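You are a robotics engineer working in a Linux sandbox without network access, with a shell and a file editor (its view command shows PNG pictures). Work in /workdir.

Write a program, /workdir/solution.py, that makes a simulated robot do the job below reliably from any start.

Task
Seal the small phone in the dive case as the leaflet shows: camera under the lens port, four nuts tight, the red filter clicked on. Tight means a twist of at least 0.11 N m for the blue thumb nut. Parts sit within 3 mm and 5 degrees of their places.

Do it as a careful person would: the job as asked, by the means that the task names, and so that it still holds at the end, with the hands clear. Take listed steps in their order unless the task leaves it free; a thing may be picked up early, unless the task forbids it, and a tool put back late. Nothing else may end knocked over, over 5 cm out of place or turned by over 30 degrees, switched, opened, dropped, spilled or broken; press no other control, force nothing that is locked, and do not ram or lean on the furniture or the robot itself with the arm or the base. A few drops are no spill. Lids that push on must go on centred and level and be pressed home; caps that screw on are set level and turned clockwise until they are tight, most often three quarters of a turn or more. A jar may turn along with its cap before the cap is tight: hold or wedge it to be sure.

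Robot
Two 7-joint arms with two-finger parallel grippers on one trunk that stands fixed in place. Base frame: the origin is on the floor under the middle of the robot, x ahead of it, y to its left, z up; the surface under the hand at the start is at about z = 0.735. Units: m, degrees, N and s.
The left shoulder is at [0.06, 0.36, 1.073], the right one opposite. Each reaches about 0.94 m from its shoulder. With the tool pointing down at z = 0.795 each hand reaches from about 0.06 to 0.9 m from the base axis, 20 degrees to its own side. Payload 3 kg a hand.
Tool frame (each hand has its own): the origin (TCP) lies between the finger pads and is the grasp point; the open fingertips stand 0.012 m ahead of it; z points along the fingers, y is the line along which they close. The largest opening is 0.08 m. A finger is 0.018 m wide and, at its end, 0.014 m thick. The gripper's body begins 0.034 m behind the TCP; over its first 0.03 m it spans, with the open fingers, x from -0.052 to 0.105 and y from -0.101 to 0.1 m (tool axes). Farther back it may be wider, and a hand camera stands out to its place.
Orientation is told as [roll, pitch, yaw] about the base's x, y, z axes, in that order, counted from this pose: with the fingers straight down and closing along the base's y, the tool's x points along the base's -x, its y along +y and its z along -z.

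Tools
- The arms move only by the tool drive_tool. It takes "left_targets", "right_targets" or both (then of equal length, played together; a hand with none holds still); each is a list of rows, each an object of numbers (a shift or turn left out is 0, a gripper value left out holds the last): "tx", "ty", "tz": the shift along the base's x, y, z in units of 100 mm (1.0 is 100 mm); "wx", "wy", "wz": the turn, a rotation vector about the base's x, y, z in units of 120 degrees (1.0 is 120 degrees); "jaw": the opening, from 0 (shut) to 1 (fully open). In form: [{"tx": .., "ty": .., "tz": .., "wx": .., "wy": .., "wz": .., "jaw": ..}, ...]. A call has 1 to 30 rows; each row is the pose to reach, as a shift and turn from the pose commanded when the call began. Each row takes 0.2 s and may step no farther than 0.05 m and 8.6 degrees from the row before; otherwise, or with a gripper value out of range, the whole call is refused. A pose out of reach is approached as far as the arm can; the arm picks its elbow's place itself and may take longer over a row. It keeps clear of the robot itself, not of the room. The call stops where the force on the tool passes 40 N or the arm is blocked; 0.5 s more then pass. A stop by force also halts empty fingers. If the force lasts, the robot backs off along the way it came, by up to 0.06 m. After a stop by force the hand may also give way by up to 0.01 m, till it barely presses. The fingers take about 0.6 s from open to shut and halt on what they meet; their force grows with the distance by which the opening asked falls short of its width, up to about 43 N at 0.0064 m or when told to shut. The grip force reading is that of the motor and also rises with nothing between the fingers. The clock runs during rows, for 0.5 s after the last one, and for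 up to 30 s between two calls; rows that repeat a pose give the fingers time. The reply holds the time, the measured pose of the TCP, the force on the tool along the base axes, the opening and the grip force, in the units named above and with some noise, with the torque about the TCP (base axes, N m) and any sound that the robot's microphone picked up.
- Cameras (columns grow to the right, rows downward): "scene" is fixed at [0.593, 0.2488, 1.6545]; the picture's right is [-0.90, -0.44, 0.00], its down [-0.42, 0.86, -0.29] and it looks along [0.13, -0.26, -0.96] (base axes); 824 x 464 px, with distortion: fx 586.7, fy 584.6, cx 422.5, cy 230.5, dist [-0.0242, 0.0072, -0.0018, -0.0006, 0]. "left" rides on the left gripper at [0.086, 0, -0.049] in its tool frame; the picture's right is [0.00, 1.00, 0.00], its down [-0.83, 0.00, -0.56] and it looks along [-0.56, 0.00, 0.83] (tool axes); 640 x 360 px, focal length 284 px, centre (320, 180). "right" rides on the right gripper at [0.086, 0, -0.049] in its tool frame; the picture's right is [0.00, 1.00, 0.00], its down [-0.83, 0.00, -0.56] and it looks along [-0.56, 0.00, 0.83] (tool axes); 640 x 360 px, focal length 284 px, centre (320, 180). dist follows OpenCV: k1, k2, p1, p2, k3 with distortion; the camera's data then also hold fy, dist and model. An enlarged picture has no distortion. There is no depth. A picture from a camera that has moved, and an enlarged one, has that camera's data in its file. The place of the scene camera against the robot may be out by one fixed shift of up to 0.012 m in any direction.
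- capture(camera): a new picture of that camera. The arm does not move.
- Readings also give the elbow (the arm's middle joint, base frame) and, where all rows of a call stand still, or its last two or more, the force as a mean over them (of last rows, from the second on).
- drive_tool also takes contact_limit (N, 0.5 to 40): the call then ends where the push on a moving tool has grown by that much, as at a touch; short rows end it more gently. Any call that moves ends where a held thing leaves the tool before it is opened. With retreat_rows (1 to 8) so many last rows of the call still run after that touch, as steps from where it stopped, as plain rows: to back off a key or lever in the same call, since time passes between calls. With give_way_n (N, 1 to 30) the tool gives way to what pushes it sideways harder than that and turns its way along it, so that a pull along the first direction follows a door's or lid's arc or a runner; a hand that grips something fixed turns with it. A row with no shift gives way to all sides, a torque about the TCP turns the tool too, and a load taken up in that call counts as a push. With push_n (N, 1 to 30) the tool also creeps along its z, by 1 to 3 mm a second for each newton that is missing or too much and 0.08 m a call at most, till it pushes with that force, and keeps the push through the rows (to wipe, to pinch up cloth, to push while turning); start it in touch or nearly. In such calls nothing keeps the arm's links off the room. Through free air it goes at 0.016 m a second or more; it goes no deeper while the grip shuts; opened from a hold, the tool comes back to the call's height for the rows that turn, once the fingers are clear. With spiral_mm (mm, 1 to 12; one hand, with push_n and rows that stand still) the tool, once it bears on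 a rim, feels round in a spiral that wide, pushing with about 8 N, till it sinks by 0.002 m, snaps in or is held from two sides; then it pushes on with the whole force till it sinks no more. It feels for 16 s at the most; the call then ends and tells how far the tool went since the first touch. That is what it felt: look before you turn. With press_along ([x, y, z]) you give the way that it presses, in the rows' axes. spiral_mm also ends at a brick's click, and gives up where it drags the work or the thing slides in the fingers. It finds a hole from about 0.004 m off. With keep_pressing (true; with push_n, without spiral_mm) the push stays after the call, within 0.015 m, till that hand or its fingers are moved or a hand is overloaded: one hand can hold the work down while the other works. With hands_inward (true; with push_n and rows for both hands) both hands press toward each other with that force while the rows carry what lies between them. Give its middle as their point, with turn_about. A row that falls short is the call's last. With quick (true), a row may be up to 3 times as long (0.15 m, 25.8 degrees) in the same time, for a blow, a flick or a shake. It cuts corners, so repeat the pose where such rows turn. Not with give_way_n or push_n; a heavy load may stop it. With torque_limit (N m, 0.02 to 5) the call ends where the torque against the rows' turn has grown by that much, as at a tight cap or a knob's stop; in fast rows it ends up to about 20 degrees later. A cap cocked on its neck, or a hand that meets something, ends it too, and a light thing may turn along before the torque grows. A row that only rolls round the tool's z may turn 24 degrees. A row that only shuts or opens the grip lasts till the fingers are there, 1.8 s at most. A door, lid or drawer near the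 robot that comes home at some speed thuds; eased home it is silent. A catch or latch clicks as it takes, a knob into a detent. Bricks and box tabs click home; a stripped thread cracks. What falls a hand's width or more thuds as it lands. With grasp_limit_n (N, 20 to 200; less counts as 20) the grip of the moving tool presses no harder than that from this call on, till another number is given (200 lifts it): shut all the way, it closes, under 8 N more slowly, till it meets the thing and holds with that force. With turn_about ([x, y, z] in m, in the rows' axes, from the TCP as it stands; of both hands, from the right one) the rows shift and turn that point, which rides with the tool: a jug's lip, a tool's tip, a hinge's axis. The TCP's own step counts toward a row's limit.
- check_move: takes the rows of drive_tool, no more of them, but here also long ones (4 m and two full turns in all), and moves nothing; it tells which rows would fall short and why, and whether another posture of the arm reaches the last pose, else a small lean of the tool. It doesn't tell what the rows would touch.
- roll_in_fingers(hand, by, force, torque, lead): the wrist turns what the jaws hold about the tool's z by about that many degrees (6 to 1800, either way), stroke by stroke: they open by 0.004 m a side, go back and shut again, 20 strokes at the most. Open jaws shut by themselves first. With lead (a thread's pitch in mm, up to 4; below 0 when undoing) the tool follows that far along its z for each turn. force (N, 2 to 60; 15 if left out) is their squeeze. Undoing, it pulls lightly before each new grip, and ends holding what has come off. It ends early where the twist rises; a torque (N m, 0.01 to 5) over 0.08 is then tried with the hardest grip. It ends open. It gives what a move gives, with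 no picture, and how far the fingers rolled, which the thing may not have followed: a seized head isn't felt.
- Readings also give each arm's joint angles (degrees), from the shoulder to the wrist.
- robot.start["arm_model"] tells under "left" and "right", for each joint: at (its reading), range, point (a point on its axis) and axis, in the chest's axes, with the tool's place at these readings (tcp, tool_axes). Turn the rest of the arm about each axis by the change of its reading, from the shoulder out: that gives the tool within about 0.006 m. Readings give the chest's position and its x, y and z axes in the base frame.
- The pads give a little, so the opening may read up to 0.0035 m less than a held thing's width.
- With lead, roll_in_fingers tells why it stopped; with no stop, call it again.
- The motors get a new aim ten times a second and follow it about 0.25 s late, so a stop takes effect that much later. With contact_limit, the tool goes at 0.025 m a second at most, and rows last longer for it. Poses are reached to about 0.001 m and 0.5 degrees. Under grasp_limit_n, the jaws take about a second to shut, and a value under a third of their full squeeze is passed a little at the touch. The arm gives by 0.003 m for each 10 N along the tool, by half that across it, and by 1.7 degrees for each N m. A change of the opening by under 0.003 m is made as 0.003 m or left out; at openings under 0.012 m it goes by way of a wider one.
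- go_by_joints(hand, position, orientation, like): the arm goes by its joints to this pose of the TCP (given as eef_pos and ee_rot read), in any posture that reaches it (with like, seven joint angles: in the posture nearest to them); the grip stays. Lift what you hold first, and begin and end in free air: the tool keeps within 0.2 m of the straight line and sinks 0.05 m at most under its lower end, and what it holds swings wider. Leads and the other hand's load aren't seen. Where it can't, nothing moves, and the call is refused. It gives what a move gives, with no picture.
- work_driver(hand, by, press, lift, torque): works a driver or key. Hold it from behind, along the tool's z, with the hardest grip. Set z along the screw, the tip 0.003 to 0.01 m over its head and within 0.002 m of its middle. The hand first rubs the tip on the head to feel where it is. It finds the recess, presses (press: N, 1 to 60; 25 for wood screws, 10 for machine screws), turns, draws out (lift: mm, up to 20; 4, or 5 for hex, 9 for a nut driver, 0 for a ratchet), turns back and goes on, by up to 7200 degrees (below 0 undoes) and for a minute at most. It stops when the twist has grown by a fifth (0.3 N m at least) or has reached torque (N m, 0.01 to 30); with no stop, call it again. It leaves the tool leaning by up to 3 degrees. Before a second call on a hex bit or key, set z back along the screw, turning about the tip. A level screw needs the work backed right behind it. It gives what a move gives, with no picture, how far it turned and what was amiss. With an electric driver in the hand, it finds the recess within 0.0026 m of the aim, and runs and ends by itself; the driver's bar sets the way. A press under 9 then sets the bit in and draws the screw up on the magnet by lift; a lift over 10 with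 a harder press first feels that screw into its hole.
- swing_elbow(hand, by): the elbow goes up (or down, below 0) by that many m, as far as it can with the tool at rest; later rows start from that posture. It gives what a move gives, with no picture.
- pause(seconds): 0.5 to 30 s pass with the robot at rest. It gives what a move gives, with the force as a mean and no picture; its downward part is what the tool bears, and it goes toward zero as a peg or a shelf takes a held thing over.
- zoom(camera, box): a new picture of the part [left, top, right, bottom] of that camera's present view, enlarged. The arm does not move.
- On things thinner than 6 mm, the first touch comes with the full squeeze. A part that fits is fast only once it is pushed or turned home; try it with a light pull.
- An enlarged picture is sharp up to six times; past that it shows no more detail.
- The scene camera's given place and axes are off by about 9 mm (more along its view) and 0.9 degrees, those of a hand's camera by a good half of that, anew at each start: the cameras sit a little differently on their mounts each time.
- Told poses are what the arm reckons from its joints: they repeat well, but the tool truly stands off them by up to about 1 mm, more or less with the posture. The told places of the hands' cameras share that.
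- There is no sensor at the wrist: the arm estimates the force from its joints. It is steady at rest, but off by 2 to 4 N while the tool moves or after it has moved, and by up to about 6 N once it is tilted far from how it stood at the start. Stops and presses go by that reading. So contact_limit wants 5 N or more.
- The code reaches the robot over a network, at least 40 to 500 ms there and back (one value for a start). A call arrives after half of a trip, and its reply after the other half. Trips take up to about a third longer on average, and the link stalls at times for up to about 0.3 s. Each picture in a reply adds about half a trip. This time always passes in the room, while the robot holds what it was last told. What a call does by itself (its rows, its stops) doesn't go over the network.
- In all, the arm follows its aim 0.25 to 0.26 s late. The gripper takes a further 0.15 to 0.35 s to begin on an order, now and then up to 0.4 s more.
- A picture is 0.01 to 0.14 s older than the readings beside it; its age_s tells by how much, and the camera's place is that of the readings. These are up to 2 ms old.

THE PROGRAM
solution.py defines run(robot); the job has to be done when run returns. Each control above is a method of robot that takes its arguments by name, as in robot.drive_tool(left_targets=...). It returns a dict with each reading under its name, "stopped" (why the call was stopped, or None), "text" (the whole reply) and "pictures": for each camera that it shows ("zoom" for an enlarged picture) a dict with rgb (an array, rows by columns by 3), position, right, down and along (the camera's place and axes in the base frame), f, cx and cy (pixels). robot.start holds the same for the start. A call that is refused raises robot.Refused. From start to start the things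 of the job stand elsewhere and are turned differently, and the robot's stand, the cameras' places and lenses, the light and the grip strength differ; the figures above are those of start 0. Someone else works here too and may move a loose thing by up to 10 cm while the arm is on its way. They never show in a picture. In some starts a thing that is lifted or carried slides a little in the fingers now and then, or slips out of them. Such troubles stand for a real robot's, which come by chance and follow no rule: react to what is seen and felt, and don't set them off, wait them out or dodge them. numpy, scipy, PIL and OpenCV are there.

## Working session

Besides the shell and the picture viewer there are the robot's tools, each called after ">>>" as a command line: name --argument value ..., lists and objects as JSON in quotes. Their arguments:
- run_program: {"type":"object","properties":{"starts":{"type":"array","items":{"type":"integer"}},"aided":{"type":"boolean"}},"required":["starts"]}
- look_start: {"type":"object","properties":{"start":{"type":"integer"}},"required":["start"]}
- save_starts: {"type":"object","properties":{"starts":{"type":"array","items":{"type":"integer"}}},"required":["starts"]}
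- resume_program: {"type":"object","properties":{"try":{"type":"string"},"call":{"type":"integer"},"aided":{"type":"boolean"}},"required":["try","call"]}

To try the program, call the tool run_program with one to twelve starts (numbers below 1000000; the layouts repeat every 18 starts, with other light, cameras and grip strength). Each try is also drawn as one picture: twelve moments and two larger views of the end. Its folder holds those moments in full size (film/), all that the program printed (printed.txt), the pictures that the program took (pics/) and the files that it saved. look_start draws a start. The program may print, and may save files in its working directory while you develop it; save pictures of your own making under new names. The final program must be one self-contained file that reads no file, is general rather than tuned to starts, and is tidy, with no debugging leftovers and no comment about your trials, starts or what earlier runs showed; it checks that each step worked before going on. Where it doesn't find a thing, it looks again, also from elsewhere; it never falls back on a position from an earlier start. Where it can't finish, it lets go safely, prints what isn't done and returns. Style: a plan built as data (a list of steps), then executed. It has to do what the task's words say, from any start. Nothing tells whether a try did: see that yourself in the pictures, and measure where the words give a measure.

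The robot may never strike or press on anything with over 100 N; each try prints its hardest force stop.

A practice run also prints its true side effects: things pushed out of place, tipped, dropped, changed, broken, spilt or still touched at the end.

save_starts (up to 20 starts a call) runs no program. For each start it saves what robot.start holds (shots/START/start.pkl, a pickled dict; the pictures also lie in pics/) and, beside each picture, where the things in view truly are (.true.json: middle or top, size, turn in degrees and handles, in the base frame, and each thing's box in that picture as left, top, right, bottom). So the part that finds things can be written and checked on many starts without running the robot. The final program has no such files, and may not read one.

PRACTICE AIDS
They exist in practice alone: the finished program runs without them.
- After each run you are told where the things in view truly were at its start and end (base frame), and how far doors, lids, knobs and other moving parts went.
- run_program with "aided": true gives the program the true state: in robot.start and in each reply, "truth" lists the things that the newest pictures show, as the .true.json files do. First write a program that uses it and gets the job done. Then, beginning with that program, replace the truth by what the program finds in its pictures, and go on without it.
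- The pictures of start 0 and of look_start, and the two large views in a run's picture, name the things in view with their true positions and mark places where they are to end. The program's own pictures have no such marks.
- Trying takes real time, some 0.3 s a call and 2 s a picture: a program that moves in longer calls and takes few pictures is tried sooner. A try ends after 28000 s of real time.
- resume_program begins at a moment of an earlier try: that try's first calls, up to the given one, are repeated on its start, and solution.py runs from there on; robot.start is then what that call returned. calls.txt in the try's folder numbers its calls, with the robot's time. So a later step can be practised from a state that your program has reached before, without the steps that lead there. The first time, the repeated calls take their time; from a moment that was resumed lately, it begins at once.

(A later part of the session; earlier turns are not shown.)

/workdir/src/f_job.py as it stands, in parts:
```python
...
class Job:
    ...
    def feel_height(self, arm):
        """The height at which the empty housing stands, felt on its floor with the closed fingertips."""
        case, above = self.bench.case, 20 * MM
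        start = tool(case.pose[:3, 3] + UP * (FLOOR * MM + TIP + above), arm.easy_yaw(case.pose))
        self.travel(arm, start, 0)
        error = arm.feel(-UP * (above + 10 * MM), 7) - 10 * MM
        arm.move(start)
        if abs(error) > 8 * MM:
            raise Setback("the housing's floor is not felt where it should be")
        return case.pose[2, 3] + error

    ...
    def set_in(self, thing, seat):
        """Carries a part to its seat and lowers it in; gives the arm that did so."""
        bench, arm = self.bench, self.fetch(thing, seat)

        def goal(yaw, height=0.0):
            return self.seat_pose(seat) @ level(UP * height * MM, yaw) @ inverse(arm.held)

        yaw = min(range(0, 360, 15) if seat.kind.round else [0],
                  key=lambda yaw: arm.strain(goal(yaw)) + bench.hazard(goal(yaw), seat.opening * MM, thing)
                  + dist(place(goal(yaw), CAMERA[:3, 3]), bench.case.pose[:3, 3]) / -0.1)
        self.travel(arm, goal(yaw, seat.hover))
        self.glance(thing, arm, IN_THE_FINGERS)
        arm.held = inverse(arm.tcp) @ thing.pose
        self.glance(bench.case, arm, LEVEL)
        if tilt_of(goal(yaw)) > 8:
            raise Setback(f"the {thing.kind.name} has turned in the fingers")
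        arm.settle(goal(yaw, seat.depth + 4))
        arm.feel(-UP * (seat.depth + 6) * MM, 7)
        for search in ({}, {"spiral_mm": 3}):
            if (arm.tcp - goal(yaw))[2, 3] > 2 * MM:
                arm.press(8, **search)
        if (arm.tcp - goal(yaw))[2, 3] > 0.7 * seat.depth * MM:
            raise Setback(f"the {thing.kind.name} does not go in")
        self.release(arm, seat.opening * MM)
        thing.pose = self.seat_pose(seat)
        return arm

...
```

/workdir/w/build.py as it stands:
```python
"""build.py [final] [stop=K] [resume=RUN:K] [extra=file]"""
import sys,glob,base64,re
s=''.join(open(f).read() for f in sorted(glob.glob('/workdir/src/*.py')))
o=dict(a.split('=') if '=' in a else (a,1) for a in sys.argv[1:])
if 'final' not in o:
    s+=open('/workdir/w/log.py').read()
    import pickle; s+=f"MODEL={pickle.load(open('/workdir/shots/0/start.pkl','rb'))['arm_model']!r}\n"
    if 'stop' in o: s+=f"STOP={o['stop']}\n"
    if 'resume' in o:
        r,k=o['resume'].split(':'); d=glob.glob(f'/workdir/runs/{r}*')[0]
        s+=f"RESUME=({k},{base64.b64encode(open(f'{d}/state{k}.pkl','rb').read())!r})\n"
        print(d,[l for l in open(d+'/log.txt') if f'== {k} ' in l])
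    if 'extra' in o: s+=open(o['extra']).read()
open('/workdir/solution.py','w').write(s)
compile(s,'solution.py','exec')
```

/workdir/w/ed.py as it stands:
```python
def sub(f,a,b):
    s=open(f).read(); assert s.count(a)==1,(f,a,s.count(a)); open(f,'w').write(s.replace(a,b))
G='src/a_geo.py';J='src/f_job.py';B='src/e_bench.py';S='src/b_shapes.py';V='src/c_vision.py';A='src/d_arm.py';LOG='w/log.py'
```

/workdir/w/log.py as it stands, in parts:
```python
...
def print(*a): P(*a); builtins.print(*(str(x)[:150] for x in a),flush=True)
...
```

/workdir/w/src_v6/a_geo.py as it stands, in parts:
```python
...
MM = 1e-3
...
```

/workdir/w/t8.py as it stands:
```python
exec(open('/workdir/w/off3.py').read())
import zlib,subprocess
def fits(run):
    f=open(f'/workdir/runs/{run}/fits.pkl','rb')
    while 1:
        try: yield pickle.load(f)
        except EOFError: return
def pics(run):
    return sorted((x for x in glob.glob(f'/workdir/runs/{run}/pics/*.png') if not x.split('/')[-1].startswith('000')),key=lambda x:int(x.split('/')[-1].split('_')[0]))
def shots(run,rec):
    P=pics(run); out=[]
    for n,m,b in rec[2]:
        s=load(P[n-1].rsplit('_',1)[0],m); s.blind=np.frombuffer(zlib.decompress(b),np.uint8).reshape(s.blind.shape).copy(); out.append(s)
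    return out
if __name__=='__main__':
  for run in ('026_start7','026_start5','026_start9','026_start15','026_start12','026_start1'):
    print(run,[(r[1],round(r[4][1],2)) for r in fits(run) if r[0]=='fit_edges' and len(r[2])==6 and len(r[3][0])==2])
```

>>> run_program --starts '[49,50,52,53,54,55,57,58,59,60,61,62]'

```text
start 49: the program ran to its end; ended at 1762 s after 834 calls; force stops 0; side effects: none; picture: runs/053_start49/film.png
truly, at the start (base frame, m): dive housing middle [0.635, -0.137, 0.756], turned -108.0 degrees; small teal phone middle [0.703, 0.029, 0.745], turned -104.0 degrees; clear housing lid middle [0.665, -0.364, 0.75], turned 1.0 degrees; blue thumb nut middle [0.607, 0.144, 0.746], turned -74.0 degrees; blue thumb nut middle [0.55, 0.11, 0.746], turned -93.0 degrees; blue thumb nut middle [0.566, 0.055, 0.746], turned 44.0 degrees; blue thumb nut middle [0.796, 0.049, 0.746], turned 108.0 degrees; red lens filter middle [0.592, -0.024, 0.747], turned -141.0 degrees; dive case board middle [0.681, -0.113, 0.738], turned -90.0 degrees
truly, at the end (base frame, m): dive housing middle [0.448, 0.012, 0.75], turned 173.0 degrees; small teal phone middle [0.447, 0.005, 0.743], turned 173.0 degrees; clear housing lid middle [0.447, 0.005, 0.76], turned 173.0 degrees; blue thumb nut middle [0.493, 0.073, 0.761], turned -125.0 degrees; blue thumb nut middle [0.418, 0.082, 0.761], turned -77.0 degrees; blue thumb nut middle [0.476, -0.072, 0.761], turned -123.0 degrees; blue thumb nut middle [0.401, -0.063, 0.761], turned -35.0 degrees; red lens filter middle [0.442, -0.039, 0.764], turned 154.0 degrees; dive case board middle [0.681, -0.113, 0.738], turned -90.0 degrees; short pink lead middle [0.568, 0.689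, 0.737]
Done: the phone is sealed in, four nuts are tight and the filter is clicked on.

start 50: the program ran to its end; ended at 1791 s after 824 calls; force stops 0; side effects: none; picture: runs/053_start50/film.png
truly, at the start (base frame, m): dive housing middle [0.51, 0.02, 0.756], turned -151.0 degrees; small teal phone middle [0.688, 0.132, 0.745], turned -93.0 degrees; clear housing lid middle [0.665, -0.263, 0.75], turned -147.0 degrees; blue thumb nut middle [0.656, -0.021, 0.746], turned -53.0 degrees; blue thumb nut middle [0.665, 0.227, 0.746], turned -171.0 degrees; blue thumb nut middle [0.701, 0.213, 0.746], turned -116.0 degrees; blue thumb nut middle [0.77, 0.21, 0.745], turned -48.0 degrees; red lens filter middle [0.617, 0.248, 0.747], turned 63.0 degrees; dive case board middle [0.637, -0.014, 0.738], turned -88.0 degrees; dive case leaflet middle [0.919, -0.03, 0.868], turned -87.0 degrees
truly, at the end (base frame, m): dive housing middle [0.408, -0.018, 0.75], turned 174.0 degrees; small teal phone middle [0.407, -0.026, 0.743], turned 174.0 degrees; clear housing lid middle [0.407, -0.025, 0.76], turned 174.0 degrees; blue thumb nut middle [0.438, -0.102, 0.761], turned -24.0 degrees; blue thumb nut middle [0.377, 0.051, 0.761], turned 113.0 degrees; blue thumb nut middle [0.453, 0.043, 0.761], turned 98.0 degrees; blue thumb nut middle [0.362, -0.094, 0.761], turned -97.0 degrees; red lens filter middle [0.402, -0.069, 0.764], turned 62.0 degrees
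Done: the phone is sealed in, four nuts are tight and the filter is clicked on.

start 52: the program ran to its end; ended at 1779 s after 838 calls; force stops 0; side effects: none; picture: runs/053_start52/film.png
truly, at the start (base frame, m): dive housing middle [0.695, -0.076, 0.756], turned 119.0 degrees; small teal phone middle [0.79, 0.116, 0.745], turned -165.0 degrees; clear housing lid middle [0.792, -0.244, 0.75], turned -91.0 degrees; blue thumb nut middle [0.648, 0.148, 0.746], turned 148.0 degrees; blue thumb nut middle [0.596, 0.224, 0.74], turned 53.0 degrees; blue thumb nut middle [0.651, 0.101, 0.746], turned 161.0 degrees; blue thumb nut middle [0.885, 0.129, 0.746], turned 76.0 degrees; red lens filter middle [0.658, 0.058, 0.747], turned -91.0 degrees; dive case board middle [0.75, -0.074, 0.738], turned -91.0 degrees
truly, at the end (base frame, m): dive housing middle [0.455, -0.001, 0.75], turned 174.0 degrees; small teal phone middle [0.455, -0.008, 0.743], turned 174.0 degrees; clear housing lid middle [0.455, -0.009, 0.76], turned 174.0 degrees; blue thumb nut middle [0.5, 0.06, 0.761], turned 103.0 degrees; blue thumb nut middle [0.424, 0.068, 0.761], turned 13.0 degrees; blue thumb nut middle [0.485, -0.085, 0.761], turned 54.0 degrees; blue thumb nut middle [0.409, -0.077, 0.761], turned -94.0 degrees; red lens filter middle [0.45, -0.052, 0.764], turned -152.0 degrees
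Done: the phone is sealed in, four nuts are tight and the filter is clicked on.

start 53: the program ran to its end; ended at 1950 s after 927 calls; force stops 0; side effects: none; picture: runs/053_start53/film.png
truly, at the start (base frame, m): dive housing middle [0.521, 0.011, 0.756], turned 86.0 degrees; small teal phone middle [0.694, -0.018, 0.745], turned 9.0 degrees; clear housing lid middle [0.618, -0.22, 0.75], turned 17.0 degrees; blue thumb nut middle [0.617, 0.221, 0.746], turned 28.0 degrees; blue thumb nut middle [0.512, 0.216, 0.746], turned -88.0 degrees; blue thumb nut middle [0.776, 0.268, 0.744], turned -48.0 degrees; blue thumb nut middle [0.768, 0.184, 0.746], turned -118.0 degrees; red lens filter middle [0.699, 0.182, 0.747], turned 130.0 degrees; dive case board middle [0.64, 0.005, 0.738], turned -90.0 degrees
truly, at the end (base frame, m): dive housing middle [0.405, 0.009, 0.75], turned 174.0 degrees; small teal phone middle [0.404, 0.002, 0.743], turned 174.0 degrees; clear housing lid middle [0.405, 0.001, 0.76], turned 174.0 degrees; blue thumb nut middle [0.374, 0.078, 0.761], turned -23.0 degrees; blue thumb nut middle [0.434, -0.075, 0.761], turned 65.0 degrees; blue thumb nut middle [0.359, -0.067, 0.761], turned 54.0 degrees; blue thumb nut middle [0.449, 0.07, 0.761], turned 100.0 degrees; red lens filter middle [0.4, -0.043, 0.764], turned 21.0 degrees
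Setback at 'set nut 2 on its stud': the nut is not seen where it should be
Done: the phone is sealed in, four nuts are tight and the filter is clicked on.

start 54: the program ran to its end; ended at 1858 s after 860 calls; force stops 0; side effects: none; picture: runs/053_start54/film.png
truly, at the start (base frame, m): dive housing middle [0.741, 0.0, 0.756], turned -93.0 degrees; small teal phone middle [0.696, 0.119, 0.745], turned 85.0 degrees; clear housing lid middle [0.71, -0.149, 0.75], turned -92.0 degrees; blue thumb nut middle [0.664, 0.269, 0.745], turned 28.0 degrees; blue thumb nut middle [0.691, 0.229, 0.746], turned 174.0 degrees; blue thumb nut middle [0.611, 0.237, 0.746], turned -15.0 degrees; blue thumb nut middle [0.862, 0.109, 0.746], turned 175.0 degrees; red lens filter middle [0.617, -0.009, 0.747], turned -2.0 degrees; dive case board middle [0.734, 0.001, 0.738], turned -93.0 degrees
truly, at the end (base frame, m): dive housing middle [0.455, -0.016, 0.75], turned 173.0 degrees; small teal phone middle [0.455, -0.024, 0.743], turned 173.0 degrees; clear housing lid middle [0.455, -0.024, 0.76], turned 173.0 degrees; blue thumb nut middle [0.501, 0.044, 0.761], turned -45.0 degrees; blue thumb nut middle [0.425, 0.053, 0.761], turned 147.0 degrees; blue thumb nut middle [0.484, -0.101, 0.761], turned 142.0 degrees; blue thumb nut middle [0.408, -0.092, 0.761], turned 4.0 degrees; red lens filter middle [0.45, -0.067, 0.764], turned -74.0 degrees
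Done: the phone is sealed in, four nuts are tight and the filter is clicked on.

start 55: the program ran to its end; ended at 2062 s after 968 calls; force stops 0; side effects: none; picture: runs/053_start55/film.png
truly, at the start (base frame, m): dive housing middle [0.749, -0.045, 0.756], turned -89.0 degrees; small teal phone middle [0.764, 0.064, 0.745], turned -75.0 degrees; clear housing lid middle [0.755, -0.267, 0.75], turned -167.0 degrees; blue thumb nut middle [0.691, 0.165, 0.746], turned -104.0 degrees; blue thumb nut middle [0.803, 0.214, 0.746], turned -12.0 degrees; blue thumb nut middle [0.61, 0.018, 0.746], turned 9.0 degrees; blue thumb nut middle [0.888, 0.057, 0.743], turned 82.0 degrees; red lens filter middle [0.642, 0.218, 0.746], turned -156.0 degrees; dive case board middle [0.741, -0.046, 0.738], turned -89.0 degrees
truly, at the end (base frame, m): dive housing middle [0.452, 0.022, 0.75], turned 178.0 degrees; small teal phone middle [0.452, 0.015, 0.743], turned 178.0 degrees; clear housing lid middle [0.452, 0.014, 0.76], turned 177.0 degrees; blue thumb nut middle [0.417, 0.089, 0.761], turned -166.0 degrees; blue thumb nut middle [0.493, 0.085, 0.761], turned -113.0 degrees; blue thumb nut middle [0.486, -0.06, 0.761], turned -34.0 degrees; blue thumb nut middle [0.41, -0.057, 0.761], turned -27.0 degrees; red lens filter middle [0.45, -0.03, 0.764], turned -152.0 degrees
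Done: the phone is sealed in, four nuts are tight and the filter is clicked on.

start 57: the program ran to its end; ended at 2040 s after 906 calls; force stops 0; side effects: none; picture: runs/053_start57/film.png
truly, at the start (base frame, m): dive housing middle [0.648, -0.095, 0.756], turned -90.0 degrees; small teal phone middle [0.606, 0.024, 0.745], turned -64.0 degrees; clear housing lid middle [0.685, -0.292, 0.75], turned 144.0 degrees; blue thumb nut middle [0.579, 0.148, 0.746], turned 17.0 degrees; blue thumb nut middle [0.571, 0.104, 0.746], turned -84.0 degrees; blue thumb nut middle [0.635, 0.16, 0.746], turned 147.0 degrees; blue thumb nut middle [0.774, 0.015, 0.746], turned 173.0 degrees; red lens filter middle [0.737, 0.14, 0.747], turned 40.0 degrees; dive case board middle [0.64, -0.095, 0.738], turned -90.0 degrees; dive case leaflet middle [0.924, -0.022, 0.868], turned -95.0 degrees
truly, at the end (base frame, m): dive housing middle [0.582, -0.077, 0.756], turned -127.0 degrees; small teal phone middle [0.588, -0.081, 0.749], turned -126.0 degrees; clear housing lid middle [0.588, -0.081, 0.766], turned -127.0 degrees; blue thumb nut middle [0.507, -0.069, 0.767], turned -12.0 degrees; blue thumb nut middle [0.669, -0.095, 0.767], turned -115.0 degrees; blue thumb nut middle [0.552, -0.008, 0.767], turned 65.0 degrees; blue thumb nut middle [0.624, -0.156, 0.767], turned 111.0 degrees; red lens filter middle [0.623, -0.107, 0.77], turned 43.0 degrees; short pink lead middle [0.518, 0.689, 0.737]; dive case board middle [0.641, -0.095, 0.738], turned -90.0 degrees; narrow pink plug middle [0.602, 0.669, 0.739], turned -90.0 degrees
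Setback at 'lay the phone in, camera at the port's end': the left arm stopped: stopped in row 3 (left hand): the held thing left the tool; the commanded pose is now the measured one
Setback at 'set nut 3 on its stud': the nut does not go in
Done: the phone is sealed in, four nuts are tight and the filter is clicked on.

start 58: the program ran to its end; ended at 1710 s after 804 calls; force stops 0; side effects: none; picture: runs/053_start58/film.png
truly, at the start (base frame, m): dive housing middle [0.629, -0.085, 0.756], turned 100.0 degrees; small teal phone middle [0.696, 0.067, 0.745], turned -91.0 degrees; clear housing lid middle [0.638, -0.3, 0.75], turned -91.0 degrees; blue thumb nut middle [0.556, 0.183, 0.746], turned 50.0 degrees; blue thumb nut middle [0.644, 0.012, 0.746], turned 34.0 degrees; blue thumb nut middle [0.693, 0.166, 0.746], turned 15.0 degrees; blue thumb nut middle [0.803, 0.124, 0.746], turned 158.0 degrees; red lens filter middle [0.55, 0.06, 0.747], turned 28.0 degrees; dive case board middle [0.679, -0.063, 0.738], turned -91.0 degrees
truly, at the end (base frame, m): dive housing middle [0.419, -0.003, 0.75], turned 171.0 degrees; small teal phone middle [0.418, -0.01, 0.743], turned 171.0 degrees; clear housing lid middle [0.418, -0.011, 0.76], turned 171.0 degrees; blue thumb nut middle [0.391, 0.068, 0.761], turned 104.0 degrees; blue thumb nut middle [0.445, -0.088, 0.761], turned -100.0 degrees; blue thumb nut middle [0.466, 0.057, 0.761], turned -125.0 degrees; blue thumb nut middle [0.369, -0.077, 0.761], turned 124.0 degrees; red lens filter middle [0.411, -0.054, 0.764], turned 82.0 degrees
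Done: the phone is sealed in, four nuts are tight and the filter is clicked on.

start 59: the program ran to its end; ended at 1804 s after 880 calls; force stops 0; side effects: none; picture: runs/053_start59/film.png
truly, at the start (base frame, m): dive housing middle [0.791, -0.051, 0.756], turned -13.0 degrees; small teal phone middle [0.776, 0.137, 0.745], turned 98.0 degrees; clear housing lid middle [0.671, -0.236, 0.75], turned -115.0 degrees; blue thumb nut middle [0.774, 0.262, 0.744], turned 123.0 degrees; blue thumb nut middle [0.609, 0.028, 0.746], turned -48.0 degrees; blue thumb nut middle [0.596, -0.027, 0.746], turned -156.0 degrees; blue thumb nut middle [0.84, 0.215, 0.746], turned -145.0 degrees; red lens filter middle [0.616, 0.161, 0.747], turned 59.0 degrees; dive case board middle [0.723, -0.005, 0.738], turned -92.0 degrees
truly, at the end (base frame, m): dive housing middle [0.447, 0.013, 0.75], turned 177.0 degrees; small teal phone middle [0.446, 0.005, 0.743], turned 178.0 degrees; clear housing lid middle [0.447, 0.005, 0.76], turned 178.0 degrees; blue thumb nut middle [0.405, -0.066, 0.761], turned -167.0 degrees; blue thumb nut middle [0.412, 0.08, 0.761], turned 21.0 degrees; blue thumb nut middle [0.481, -0.069, 0.761], turned -136.0 degrees; blue thumb nut middle [0.488, 0.077, 0.761], turned -166.0 degrees; red lens filter middle [0.445, -0.038, 0.764], turned -20.0 degrees
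Setback at 'set nut 3 on its stud': the nut is not seen where it should be
Done: the phone is sealed in, four nuts are tight and the filter is clicked on.

start 60: the program ran to its end; ended at 1797 s after 894 calls; force stops 0; side effects: none; picture: runs/053_start60/film.png
truly, at the start (base frame, m): dive housing middle [0.556, -0.005, 0.756], turned 110.0 degrees; small teal phone middle [0.634, 0.119, 0.745], turned -89.0 degrees; clear housing lid middle [0.615, -0.204, 0.75], turned -21.0 degrees; blue thumb nut middle [0.736, 0.239, 0.746], turned -90.0 degrees; blue thumb nut middle [0.528, 0.158, 0.746], turned -94.0 degrees; blue thumb nut middle [0.575, 0.182, 0.746], turned -145.0 degrees; blue thumb nut middle [0.784, 0.077, 0.74], turned -25.0 degrees; red lens filter middle [0.626, 0.257, 0.746], turned 126.0 degrees; dive case board middle [0.622, -0.012, 0.738], turned -89.0 degrees; dive case leaflet middle [0.914, 0.048, 0.868], turned -88.0 degrees
truly, at the end (base frame, m): dive housing middle [0.388, 0.013, 0.75], turned 173.0 degrees; small teal phone middle [0.387, 0.006, 0.743], turned 173.0 degrees; clear housing lid middle [0.387, 0.005, 0.76], turned 172.0 degrees; blue thumb nut middle [0.434, 0.073, 0.761], turned 140.0 degrees; blue thumb nut middle [0.415, -0.072, 0.761], turned -160.0 degrees; blue thumb nut middle [0.359, 0.083, 0.761], turned -99.0 degrees; blue thumb nut middle [0.34, -0.062, 0.761], turned -59.0 degrees; red lens filter middle [0.381, -0.038, 0.764], turned 47.0 degrees
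Setback at 'put the lid on, port over the camera': the lid slipped out of the fingers
Done: the phone is sealed in, four nuts are tight and the filter is clicked on.

start 61: the program ran to its end; ended at 1893 s after 881 calls; force stops 0; side effects: none; picture: runs/053_start61/film.png
truly, at the start (base frame, m): dive housing middle [0.65, -0.011, 0.756], turned -93.0 degrees; small teal phone middle [0.681, 0.141, 0.745], turned 91.0 degrees; clear housing lid middle [0.686, -0.207, 0.75], turned 147.0 degrees; blue thumb nut middle [0.533, 0.072, 0.746], turned 127.0 degrees; blue thumb nut middle [0.512, 0.031, 0.746], turned 70.0 degrees; blue thumb nut middle [0.526, 0.232, 0.746], turned 157.0 degrees; blue thumb nut middle [0.784, 0.01, 0.744], turned -109.0 degrees; red lens filter middle [0.524, 0.163, 0.747], turned 35.0 degrees; dive case board middle [0.642, -0.01, 0.738], turned -93.0 degrees; dive case leaflet middle [0.941, -0.022, 0.868], turned -82.0 degrees
truly, at the end (base frame, m): dive housing middle [0.408, 0.001, 0.75], turned 175.0 degrees; small teal phone middle [0.407, -0.007, 0.743], turned 175.0 degrees; clear housing lid middle [0.407, -0.007, 0.76], turned 175.0 degrees; blue thumb nut middle [0.376, 0.07, 0.761], turned -163.0 degrees; blue thumb nut middle [0.438, -0.083, 0.761], turned 9.0 degrees; blue thumb nut middle [0.451, 0.063, 0.761], turned 100.0 degrees; blue thumb nut middle [0.362, -0.076, 0.761], turned -74.0 degrees; red lens filter middle [0.403, -0.05, 0.764], turned 74.0 degrees
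Setback at 'set nut 4 on its stud': the nut is not seen where it should be
Done: the phone is sealed in, four nuts are tight and the filter is clicked on.

start 62: the program ran to its end; ended at 2041 s after 945 calls; force stops 0; side effects: none; picture: runs/053_start62/film.png
truly, at the start (base frame, m): dive housing middle [0.715, -0.023, 0.756], turned -85.0 degrees; small teal phone middle [0.682, 0.187, 0.745], turned 10.0 degrees; clear housing lid middle [0.663, -0.228, 0.75], turned -166.0 degrees; blue thumb nut middle [0.555, -0.039, 0.746], turned 34.0 degrees; blue thumb nut middle [0.707, 0.075, 0.746], turned 161.0 degrees; blue thumb nut middle [0.573, 0.22, 0.74], turned -124.0 degrees; blue thumb nut middle [0.793, 0.158, 0.74], turned 127.0 degrees; red lens filter middle [0.621, 0.08, 0.747], turned -31.0 degrees; dive case board middle [0.668, -0.067, 0.738], turned -84.0 degrees
truly, at the end (base frame, m): dive housing middle [0.387, -0.001, 0.75], turned 175.0 degrees; small teal phone middle [0.387, -0.008, 0.743], turned 175.0 degrees; clear housing lid middle [0.387, -0.009, 0.76], turned 176.0 degrees; blue thumb nut middle [0.418, -0.085, 0.761], turned -25.0 degrees; blue thumb nut middle [0.43, 0.061, 0.761], turned 10.0 degrees; blue thumb nut middle [0.355, 0.067, 0.761], turned -132.0 degrees; blue thumb nut middle [0.342, -0.078, 0.761], turned 58.0 degrees; red lens filter middle [0.384, -0.052, 0.764], turned 9.0 degrees
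Setback at 'bring the housing within reach of both hands': the housing slipped out of the fingers
Setback at 'lay the phone in, camera at the port's end': the phone is not seen where it should be
Done: the phone is sealed in, four nuts are tight and the filter is clicked on.
```

View /workdir/runs/053_start57/film.png

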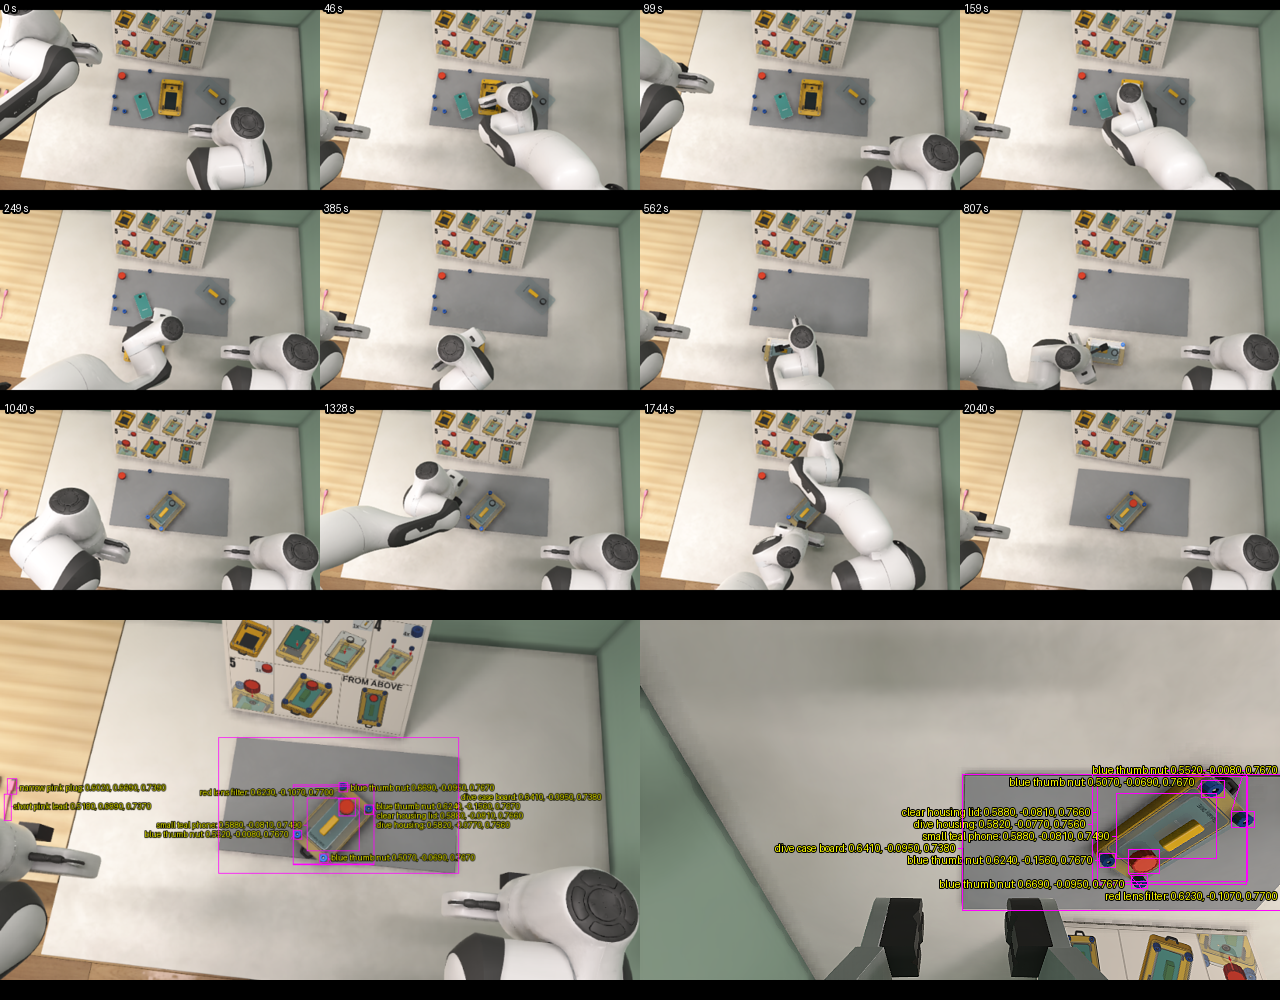

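```bash
cd /workdir; cat runs/053_start57/printed.txt; ls runs/053_start57 runs/053_start57/film; cp solution.py w/final_053.py; cp -r src w/src_v7
```

```text
Setback at 'lay the phone in, camera at the port's end': the left arm stopped: stopped in row 3 (left hand): the held thing left the tool; the commanded pose is now the measured one
Setback at 'set nut 3 on its stud': the nut does not go in
Done: the phone is sealed in, four nuts are tight and the filter is clicked on.
runs/053_start57:
calls.txt
film
film.png
pics
printed.txt
solution.py

runs/053_start57/film:
00_0s.png
01_46s.png
02_99s.png
03_159s.png
04_249s.png
05_385s.png
06_562s.png
07_807s.png
08_1040s.png
09_1328s.png
10_1744s.png
11_2040s.png
```

```bash
cd /workdir && awk '$2>930 && $2<1060' runs/053_start57/calls.txt | tr '\n' ';'; ls runs/053_start57/pics | head -5; ls runs/053_start57/pics | wc -l; cat w/t9.py | head -40
```

```text
478 937.1 s roll_in_fingers;479 937.4 s check_move;480 939.2 s drive_tool;481 941.7 s go_by_joints;482 943.0 s pause;483 943.3 s zoom;484 944.7 s pause;485 945.0 s zoom;486 945.4 s check_move;487 949.1 s go_by_joints;488 950.4 s pause;489 950.7 s zoom;490 952.1 s pause;491 952.4 s zoom;492 953.0 s check_move;493 956.5 s go_by_joints;494 957.8 s pause;495 958.0 s zoom;496 958.5 s check_move;497 961.8 s go_by_joints;498 963.1 s pause;499 963.4 s zoom;500 965.3 s check_move;501 965.5 s check_move;502 966.7 s drive_tool;503 967.8 s go_by_joints;504 969.4 s drive_tool;505 970.7 s pause;506 971.0 s zoom;507 972.7 s drive_tool;508 975.8 s drive_tool;509 977.4 s drive_tool;510 979.1 s drive_tool;511 981.0 s drive_tool;512 984.0 s go_by_joints;513 985.3 s pause;514 985.6 s zoom;515 987.0 s pause;516 987.3 s zoom;517 989.4 s drive_tool;518 990.9 s drive_tool;519 993.0 s drive_tool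;520 1010.0 s drive_tool;521 1011.0 s go_by_joints;522 1012.1 s check_move;523 1013.7 s drive_tool;524 1016.3 s go_by_joints;525 1018.1 s drive_tool;526 1019.7 s drive_tool;527 1021.2 s drive_tool;528 1023.2 s drive_tool;529 1024.4 s drive_tool;530 1027.0 s go_by_joints;531 1028.4 s drive_tool;532 1030.8 s go_by_joints;533 1032.1 s pause;534 1032.4 s capture;535 1034.4 s go_by_joints;536 1035.7 s pause;537 1036.0 s capture;538 1038.7 s go_by_joints;539 1040.0 s pause;540 1040.3 s capture;541 1041.9 s go_by_joints;542 1043.2 s pause;543 1043.5 s capture;544 1045.9 s go_by_joints;545 1047.5 s drive_tool;546 1049.4 s go_by_joints;547 1050.7 s pause;548 1050.9 s capture;549 1053.6 s go_by_joints;550 1054.9 s pause;551 1055.1 s capture;552 1057.1 s go_by_joints;553 1058.4 s pause;554 1058.7 s capture;000_left.json
000_left.png
000_right.json
000_right.png
000_scene.json
346
exec(open('/workdir/w/t8.py').read().split("if __name__")[0])
KINDS={k.name:k for k in (CASE,PHONE,LID,NUT,FILTER)}
def tile(ims,n,w,name='v'):
    h=max(int(x.shape[0]*w/x.shape[1]) for x in ims); b=[]
    for x in ims:
        y=cv2.resize(x,(w,int(x.shape[0]*w/x.shape[1])),interpolation=cv2.INTER_AREA); z=np.zeros((h,w,3),np.uint8); z[:y.shape[0]]=y; b.append(z)
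    while len(b)%n: b.append(np.zeros_like(b[0]))
    cv2.imwrite(f'/workdir/w/{name}.png',np.vstack([np.hstack(b[i:i+n]) for i in range(0,len(b),n)]))
def rec(run,c,name=None):
    return [r for r in fits(run) if r[1]==c and (name is None or r[0]==name)]
def view(run,r,fit=None):
    sh=shots(run,r); fit=Fit(*(fit or r[4]))
    edges=KINDS[r[3][0]].edges if r[0]=='find_part' else [Edge(*e) for e in r[3][0]]
    ims=[]
    for s in sh:
        s.eye=nudged(s.told,fit.mount); ims.append(draw(None,s,fit.pose,edges))
    return ims
```

```bash
cd /workdir && cp solution.py w/keep.py && cat > solution.py <<'E'
def run(robot):
    import numpy as np
    def show(r): print(' | '.join(l[:230] for l in r['text'].split('\n') if not l.startswith(('chest','right_joint','left_joint','left_elbow','right_elbow'))))
    show(robot.start)
    r=robot.capture(camera='left'); r=robot.capture(camera='right'); robot.zoom(camera='scene',box=[300,150,700,400])
E
grep -n -E "^5(1[5-9]|2[0-9]) " runs/053_start57/calls.txt | head -3; ls runs/053_start57/pics | sed -n 200,260p | tr '\n' ' '
```

```text
515:515 987.0 s pause
516:516 987.3 s zoom
517:517 989.4 s drive_tool
494_zoom.png 496_zoom.json 496_zoom.png 501_zoom.json 501_zoom.png 503_zoom.json 503_zoom.png 506_zoom.json 506_zoom.png 516_zoom.json 516_zoom.png 527_zoom.json 527_zoom.png 536_zoom.json 536_zoom.png 538_zoom.json 538_zoom.png 542_zoom.json 542_zoom.png 544_zoom.json 544_zoom.png 548_zoom.json 548_zoom.png 552_zoom.json 552_zoom.png 559_zoom.json 559_zoom.png 567_zoom.json 567_zoom.png 570_zoom.json 570_zoom.png 588_left.json 588_left.png 591_left.json 591_left.png 595_left.json 595_left.png 598_left.json 598_left.png 603_right.json 603_right.png 606_right.json 606_right.png 609_right.json 609_right.png 612_right.json 612_right.png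 616_zoom.json 616_zoom.png 620_zoom.json 620_zoom.png 624_zoom.json 624_zoom.png 626_right.json 626_right.png 630_zoom.json 630_zoom.png 632_zoom.json 632_zoom.png 637_zoom.json 637_zoom.png 
```

>>> resume_program --try "053_start57" --call 520 --aided true

```text
start 57: the program ran to its end; ended at 1011 s after 3 calls; force stops 0; side effects: dive nut2 is still touched; picture: runs/054_start57/film.png
truly, at the start (base frame, m): dive housing middle [0.648, -0.095, 0.756], turned -90.0 degrees; small teal phone middle [0.606, 0.024, 0.745], turned -64.0 degrees; clear housing lid middle [0.685, -0.292, 0.75], turned 144.0 degrees; blue thumb nut middle [0.579, 0.148, 0.746], turned 17.0 degrees; blue thumb nut middle [0.571, 0.104, 0.746], turned -84.0 degrees; blue thumb nut middle [0.635, 0.16, 0.746], turned 147.0 degrees; blue thumb nut middle [0.774, 0.015, 0.746], turned 173.0 degrees; red lens filter middle [0.737, 0.14, 0.747], turned 40.0 degrees; dive case board middle [0.64, -0.095, 0.738], turned -90.0 degrees; dive case leaflet middle [0.924, -0.022, 0.868], turned -95.0 degrees
truly, at the end (base frame, m): dive housing middle [0.404, 0.003, 0.75], turned 179.0 degrees; small teal phone middle [0.404, -0.004, 0.743], turned 179.0 degrees; clear housing lid middle [0.405, -0.004, 0.76], turned 179.0 degrees; blue thumb nut middle [0.367, 0.069, 0.761], turned -35.0 degrees; blue thumb nut middle [0.442, -0.078, 0.761], turned -145.0 degrees; blue thumb nut middle [0.443, 0.068, 0.766], turned 34.0 degrees; blue thumb nut middle [0.774, 0.015, 0.746], turned 173.0 degrees; red lens filter middle [0.737, 0.14, 0.747], turned 40.0 degrees; dive case board middle [0.64, -0.095, 0.738], turned -90.0 degrees
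time_s: 1010.0 | left_eef_pos: [0.4446, 0.0702, 0.7791] | left_ee_rot: [0.4, -7.9, -123.8] | left_ft_force: [-0.5, -1.0, 6.6] | left_mean force: [-0.77, -2.98, 7.77] | left_moment: [0.6, -0.32, 0.23] | left_finger_gap: 0.0157 | left_grip_force: 45.2 | right_eef_pos: [0.42, -0.3602, 1.0005] | right_ee_rot: [0.0, 0.0, 0.0] | right_ft_force: [-0.2, 0.3, 1.0] | right_mean force: [-0.39, 0.3, 0.65] | right_moment: [-0.03, -0.03, 0.1] | right_finger_gap: 0.0262 | right_grip_force: 0.0 | left joints allow a turn about the tool's z of: [160.0, -250.0] | the left tool went since the first touch: [-0.0038, 0.0003, -0.001]
```

```bash
cd /workdir && cp w/keep.py solution.py && python - <<'E'
import cv2,numpy as np
ims=[cv2.imread(f'runs/053_start57/pics/{n}_zoom.png') for n in (548,552,559,567,570)]+[cv2.imread(sorted(__import__('glob').glob('runs/054_start57/pics/*left.png'))[-1])]
print([i.shape for i in ims])
b=[cv2.resize(i,(640,360)) for i in ims]
cv2.imwrite('w/v.png',np.vstack([np.hstack(b[i:i+2]) for i in (0,2,4)]))
E
```

```text
[(360, 640, 3), (360, 640, 3), (360, 640, 3), (360, 640, 3), (360, 640, 3), (360, 640, 3)]
```

View /workdir/w/v.png

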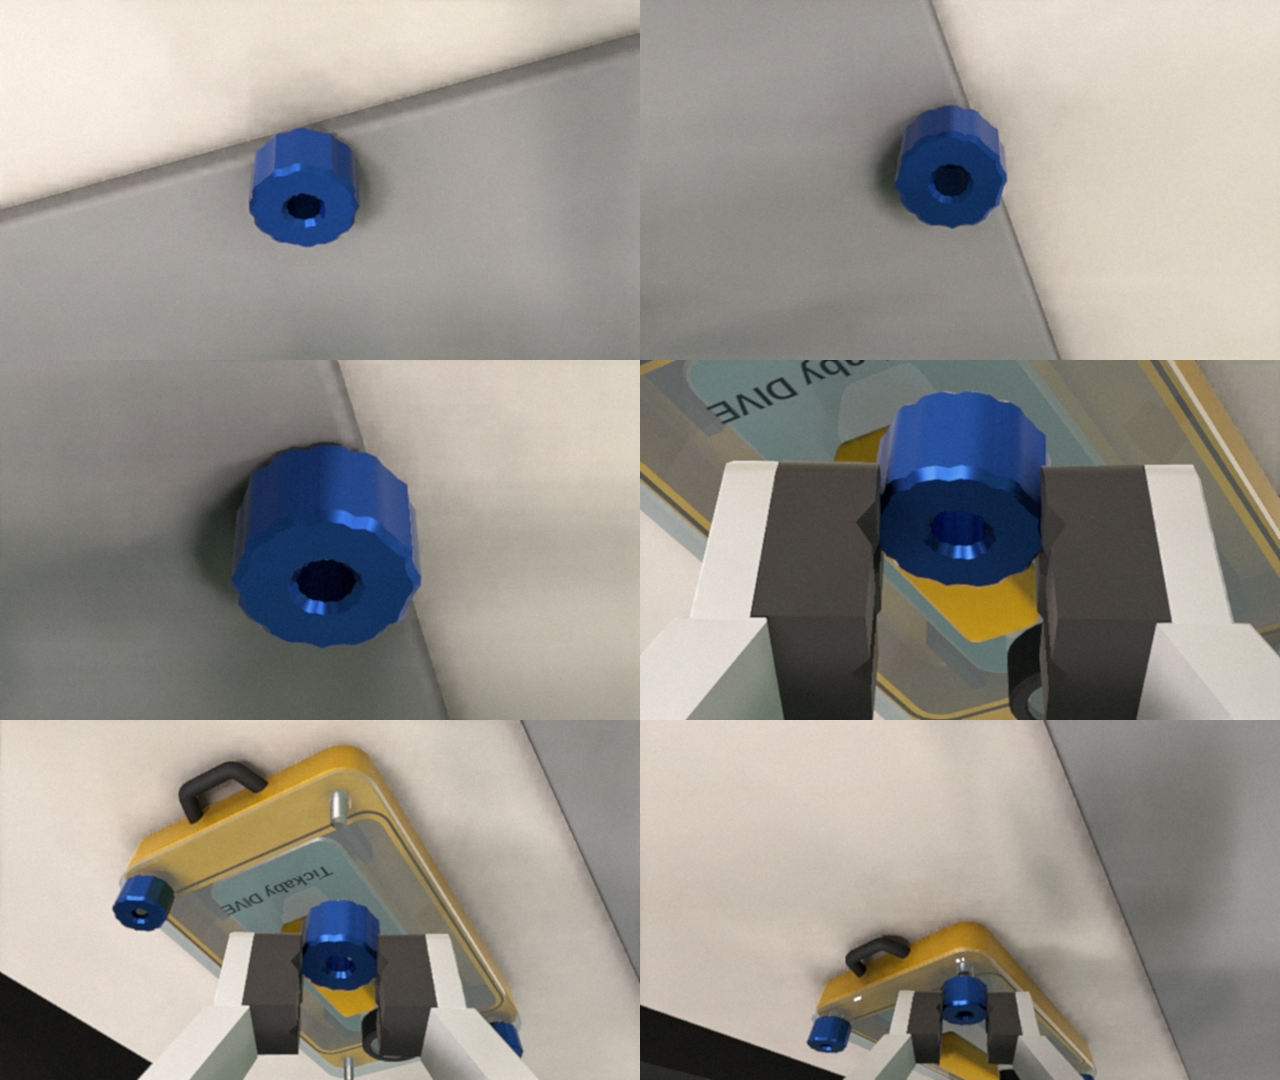

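```bash
cd /workdir && python - <<'E'
exec(open('w/ed.py').read())
sub(J,'''        """Carries a part to its seat and lowers it in; gives the arm that did so."""
''','''        """Carries a part to its seat and lowers it in; gives the arm that did so. A part that stays a
        little high is let go all the same: a nut that has caught its thread would lift the housing."""
''')
sub(J,'> 0.7 * seat.depth * MM:','> 8 * MM:')
E
python - <<'E'
import re,glob
for d in sorted(glob.glob('/workdir/runs/053*')):
    print(d[-7:], open(d+'/printed.txt').read().count('Setback'))
E
cat w/t16.py | head -30
```

```text
start49 0
start50 0
start52 0
start53 1
start54 0
start55 0
start57 2
start58 0
start59 1
start60 1
start61 1
start62 2
import re,glob,numpy as np
rows={}
for f in sorted(glob.glob('runs/03[3-9]*/log.txt')):
    L=open(f).read().split('\n'); step=''
    for i,l in enumerate(L):
        m=re.search(r'== \d+ (\w+)',l)
        if m: step=m.group(1)
        m=re.search(r'measured (\w+) \[(.*?)\] yaw (\S+) tilt (\S+)',l)
        if m:
            p=np.array(m.group(2).split(),float); q=float(re.search(r' q (\S+)',L[i-1]).group(1))
            rows.setdefault((m.group(1),step),[]).append((f.split('/')[1],re.search(r'c(\d+)',l).group(1),p,float(m.group(3)),float(m.group(4)),q))
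for k,R in rows.items():
    c={'nut':(73,38),'filter':(44.1,0)}.get(k[0],(0,0))
    d=np.array([np.hypot(*(abs(r[2][:2])-c)) for r in R]); z=np.array([r[2][2] for r in R]); t=np.array([r[4] for r in R]); q=np.array([r[5] for r in R])
    pc=[0,1,10,50,90,99,100]
    print(k,len(R)); print('  d',np.percentile(d,pc).round(1),'z',np.percentile(z,pc).round(1),'\n  t',np.percentile(t,pc).round(1),'q',np.percentile(q,pc).round(2))
    for r,dd in zip(R,d):
        if dd>1.5 or r[4]>8 or r[5]<0.7 or abs(r[2][2]-np.median(z))>1.2: print('    ',r)
```

```bash
cd /workdir && python w/build.py final && awk 'length>120{print FILENAME": "FNR": "length}' solution.py; diff solution.py w/final_053.py
```

```text
1272,1273c1272
<         """Carries a part to its seat and lowers it in; gives the arm that did so. A part that stays a
<         little high is let go all the same: a nut that has caught its thread would lift the housing."""
---
>         """Carries a part to its seat and lowers it in; gives the arm that did so."""
1293c1292
<         if (arm.tcp - goal(yaw))[2, 3] > 8 * MM:
---
>         if (arm.tcp - goal(yaw))[2, 3] > 0.7 * seat.depth * MM:
```

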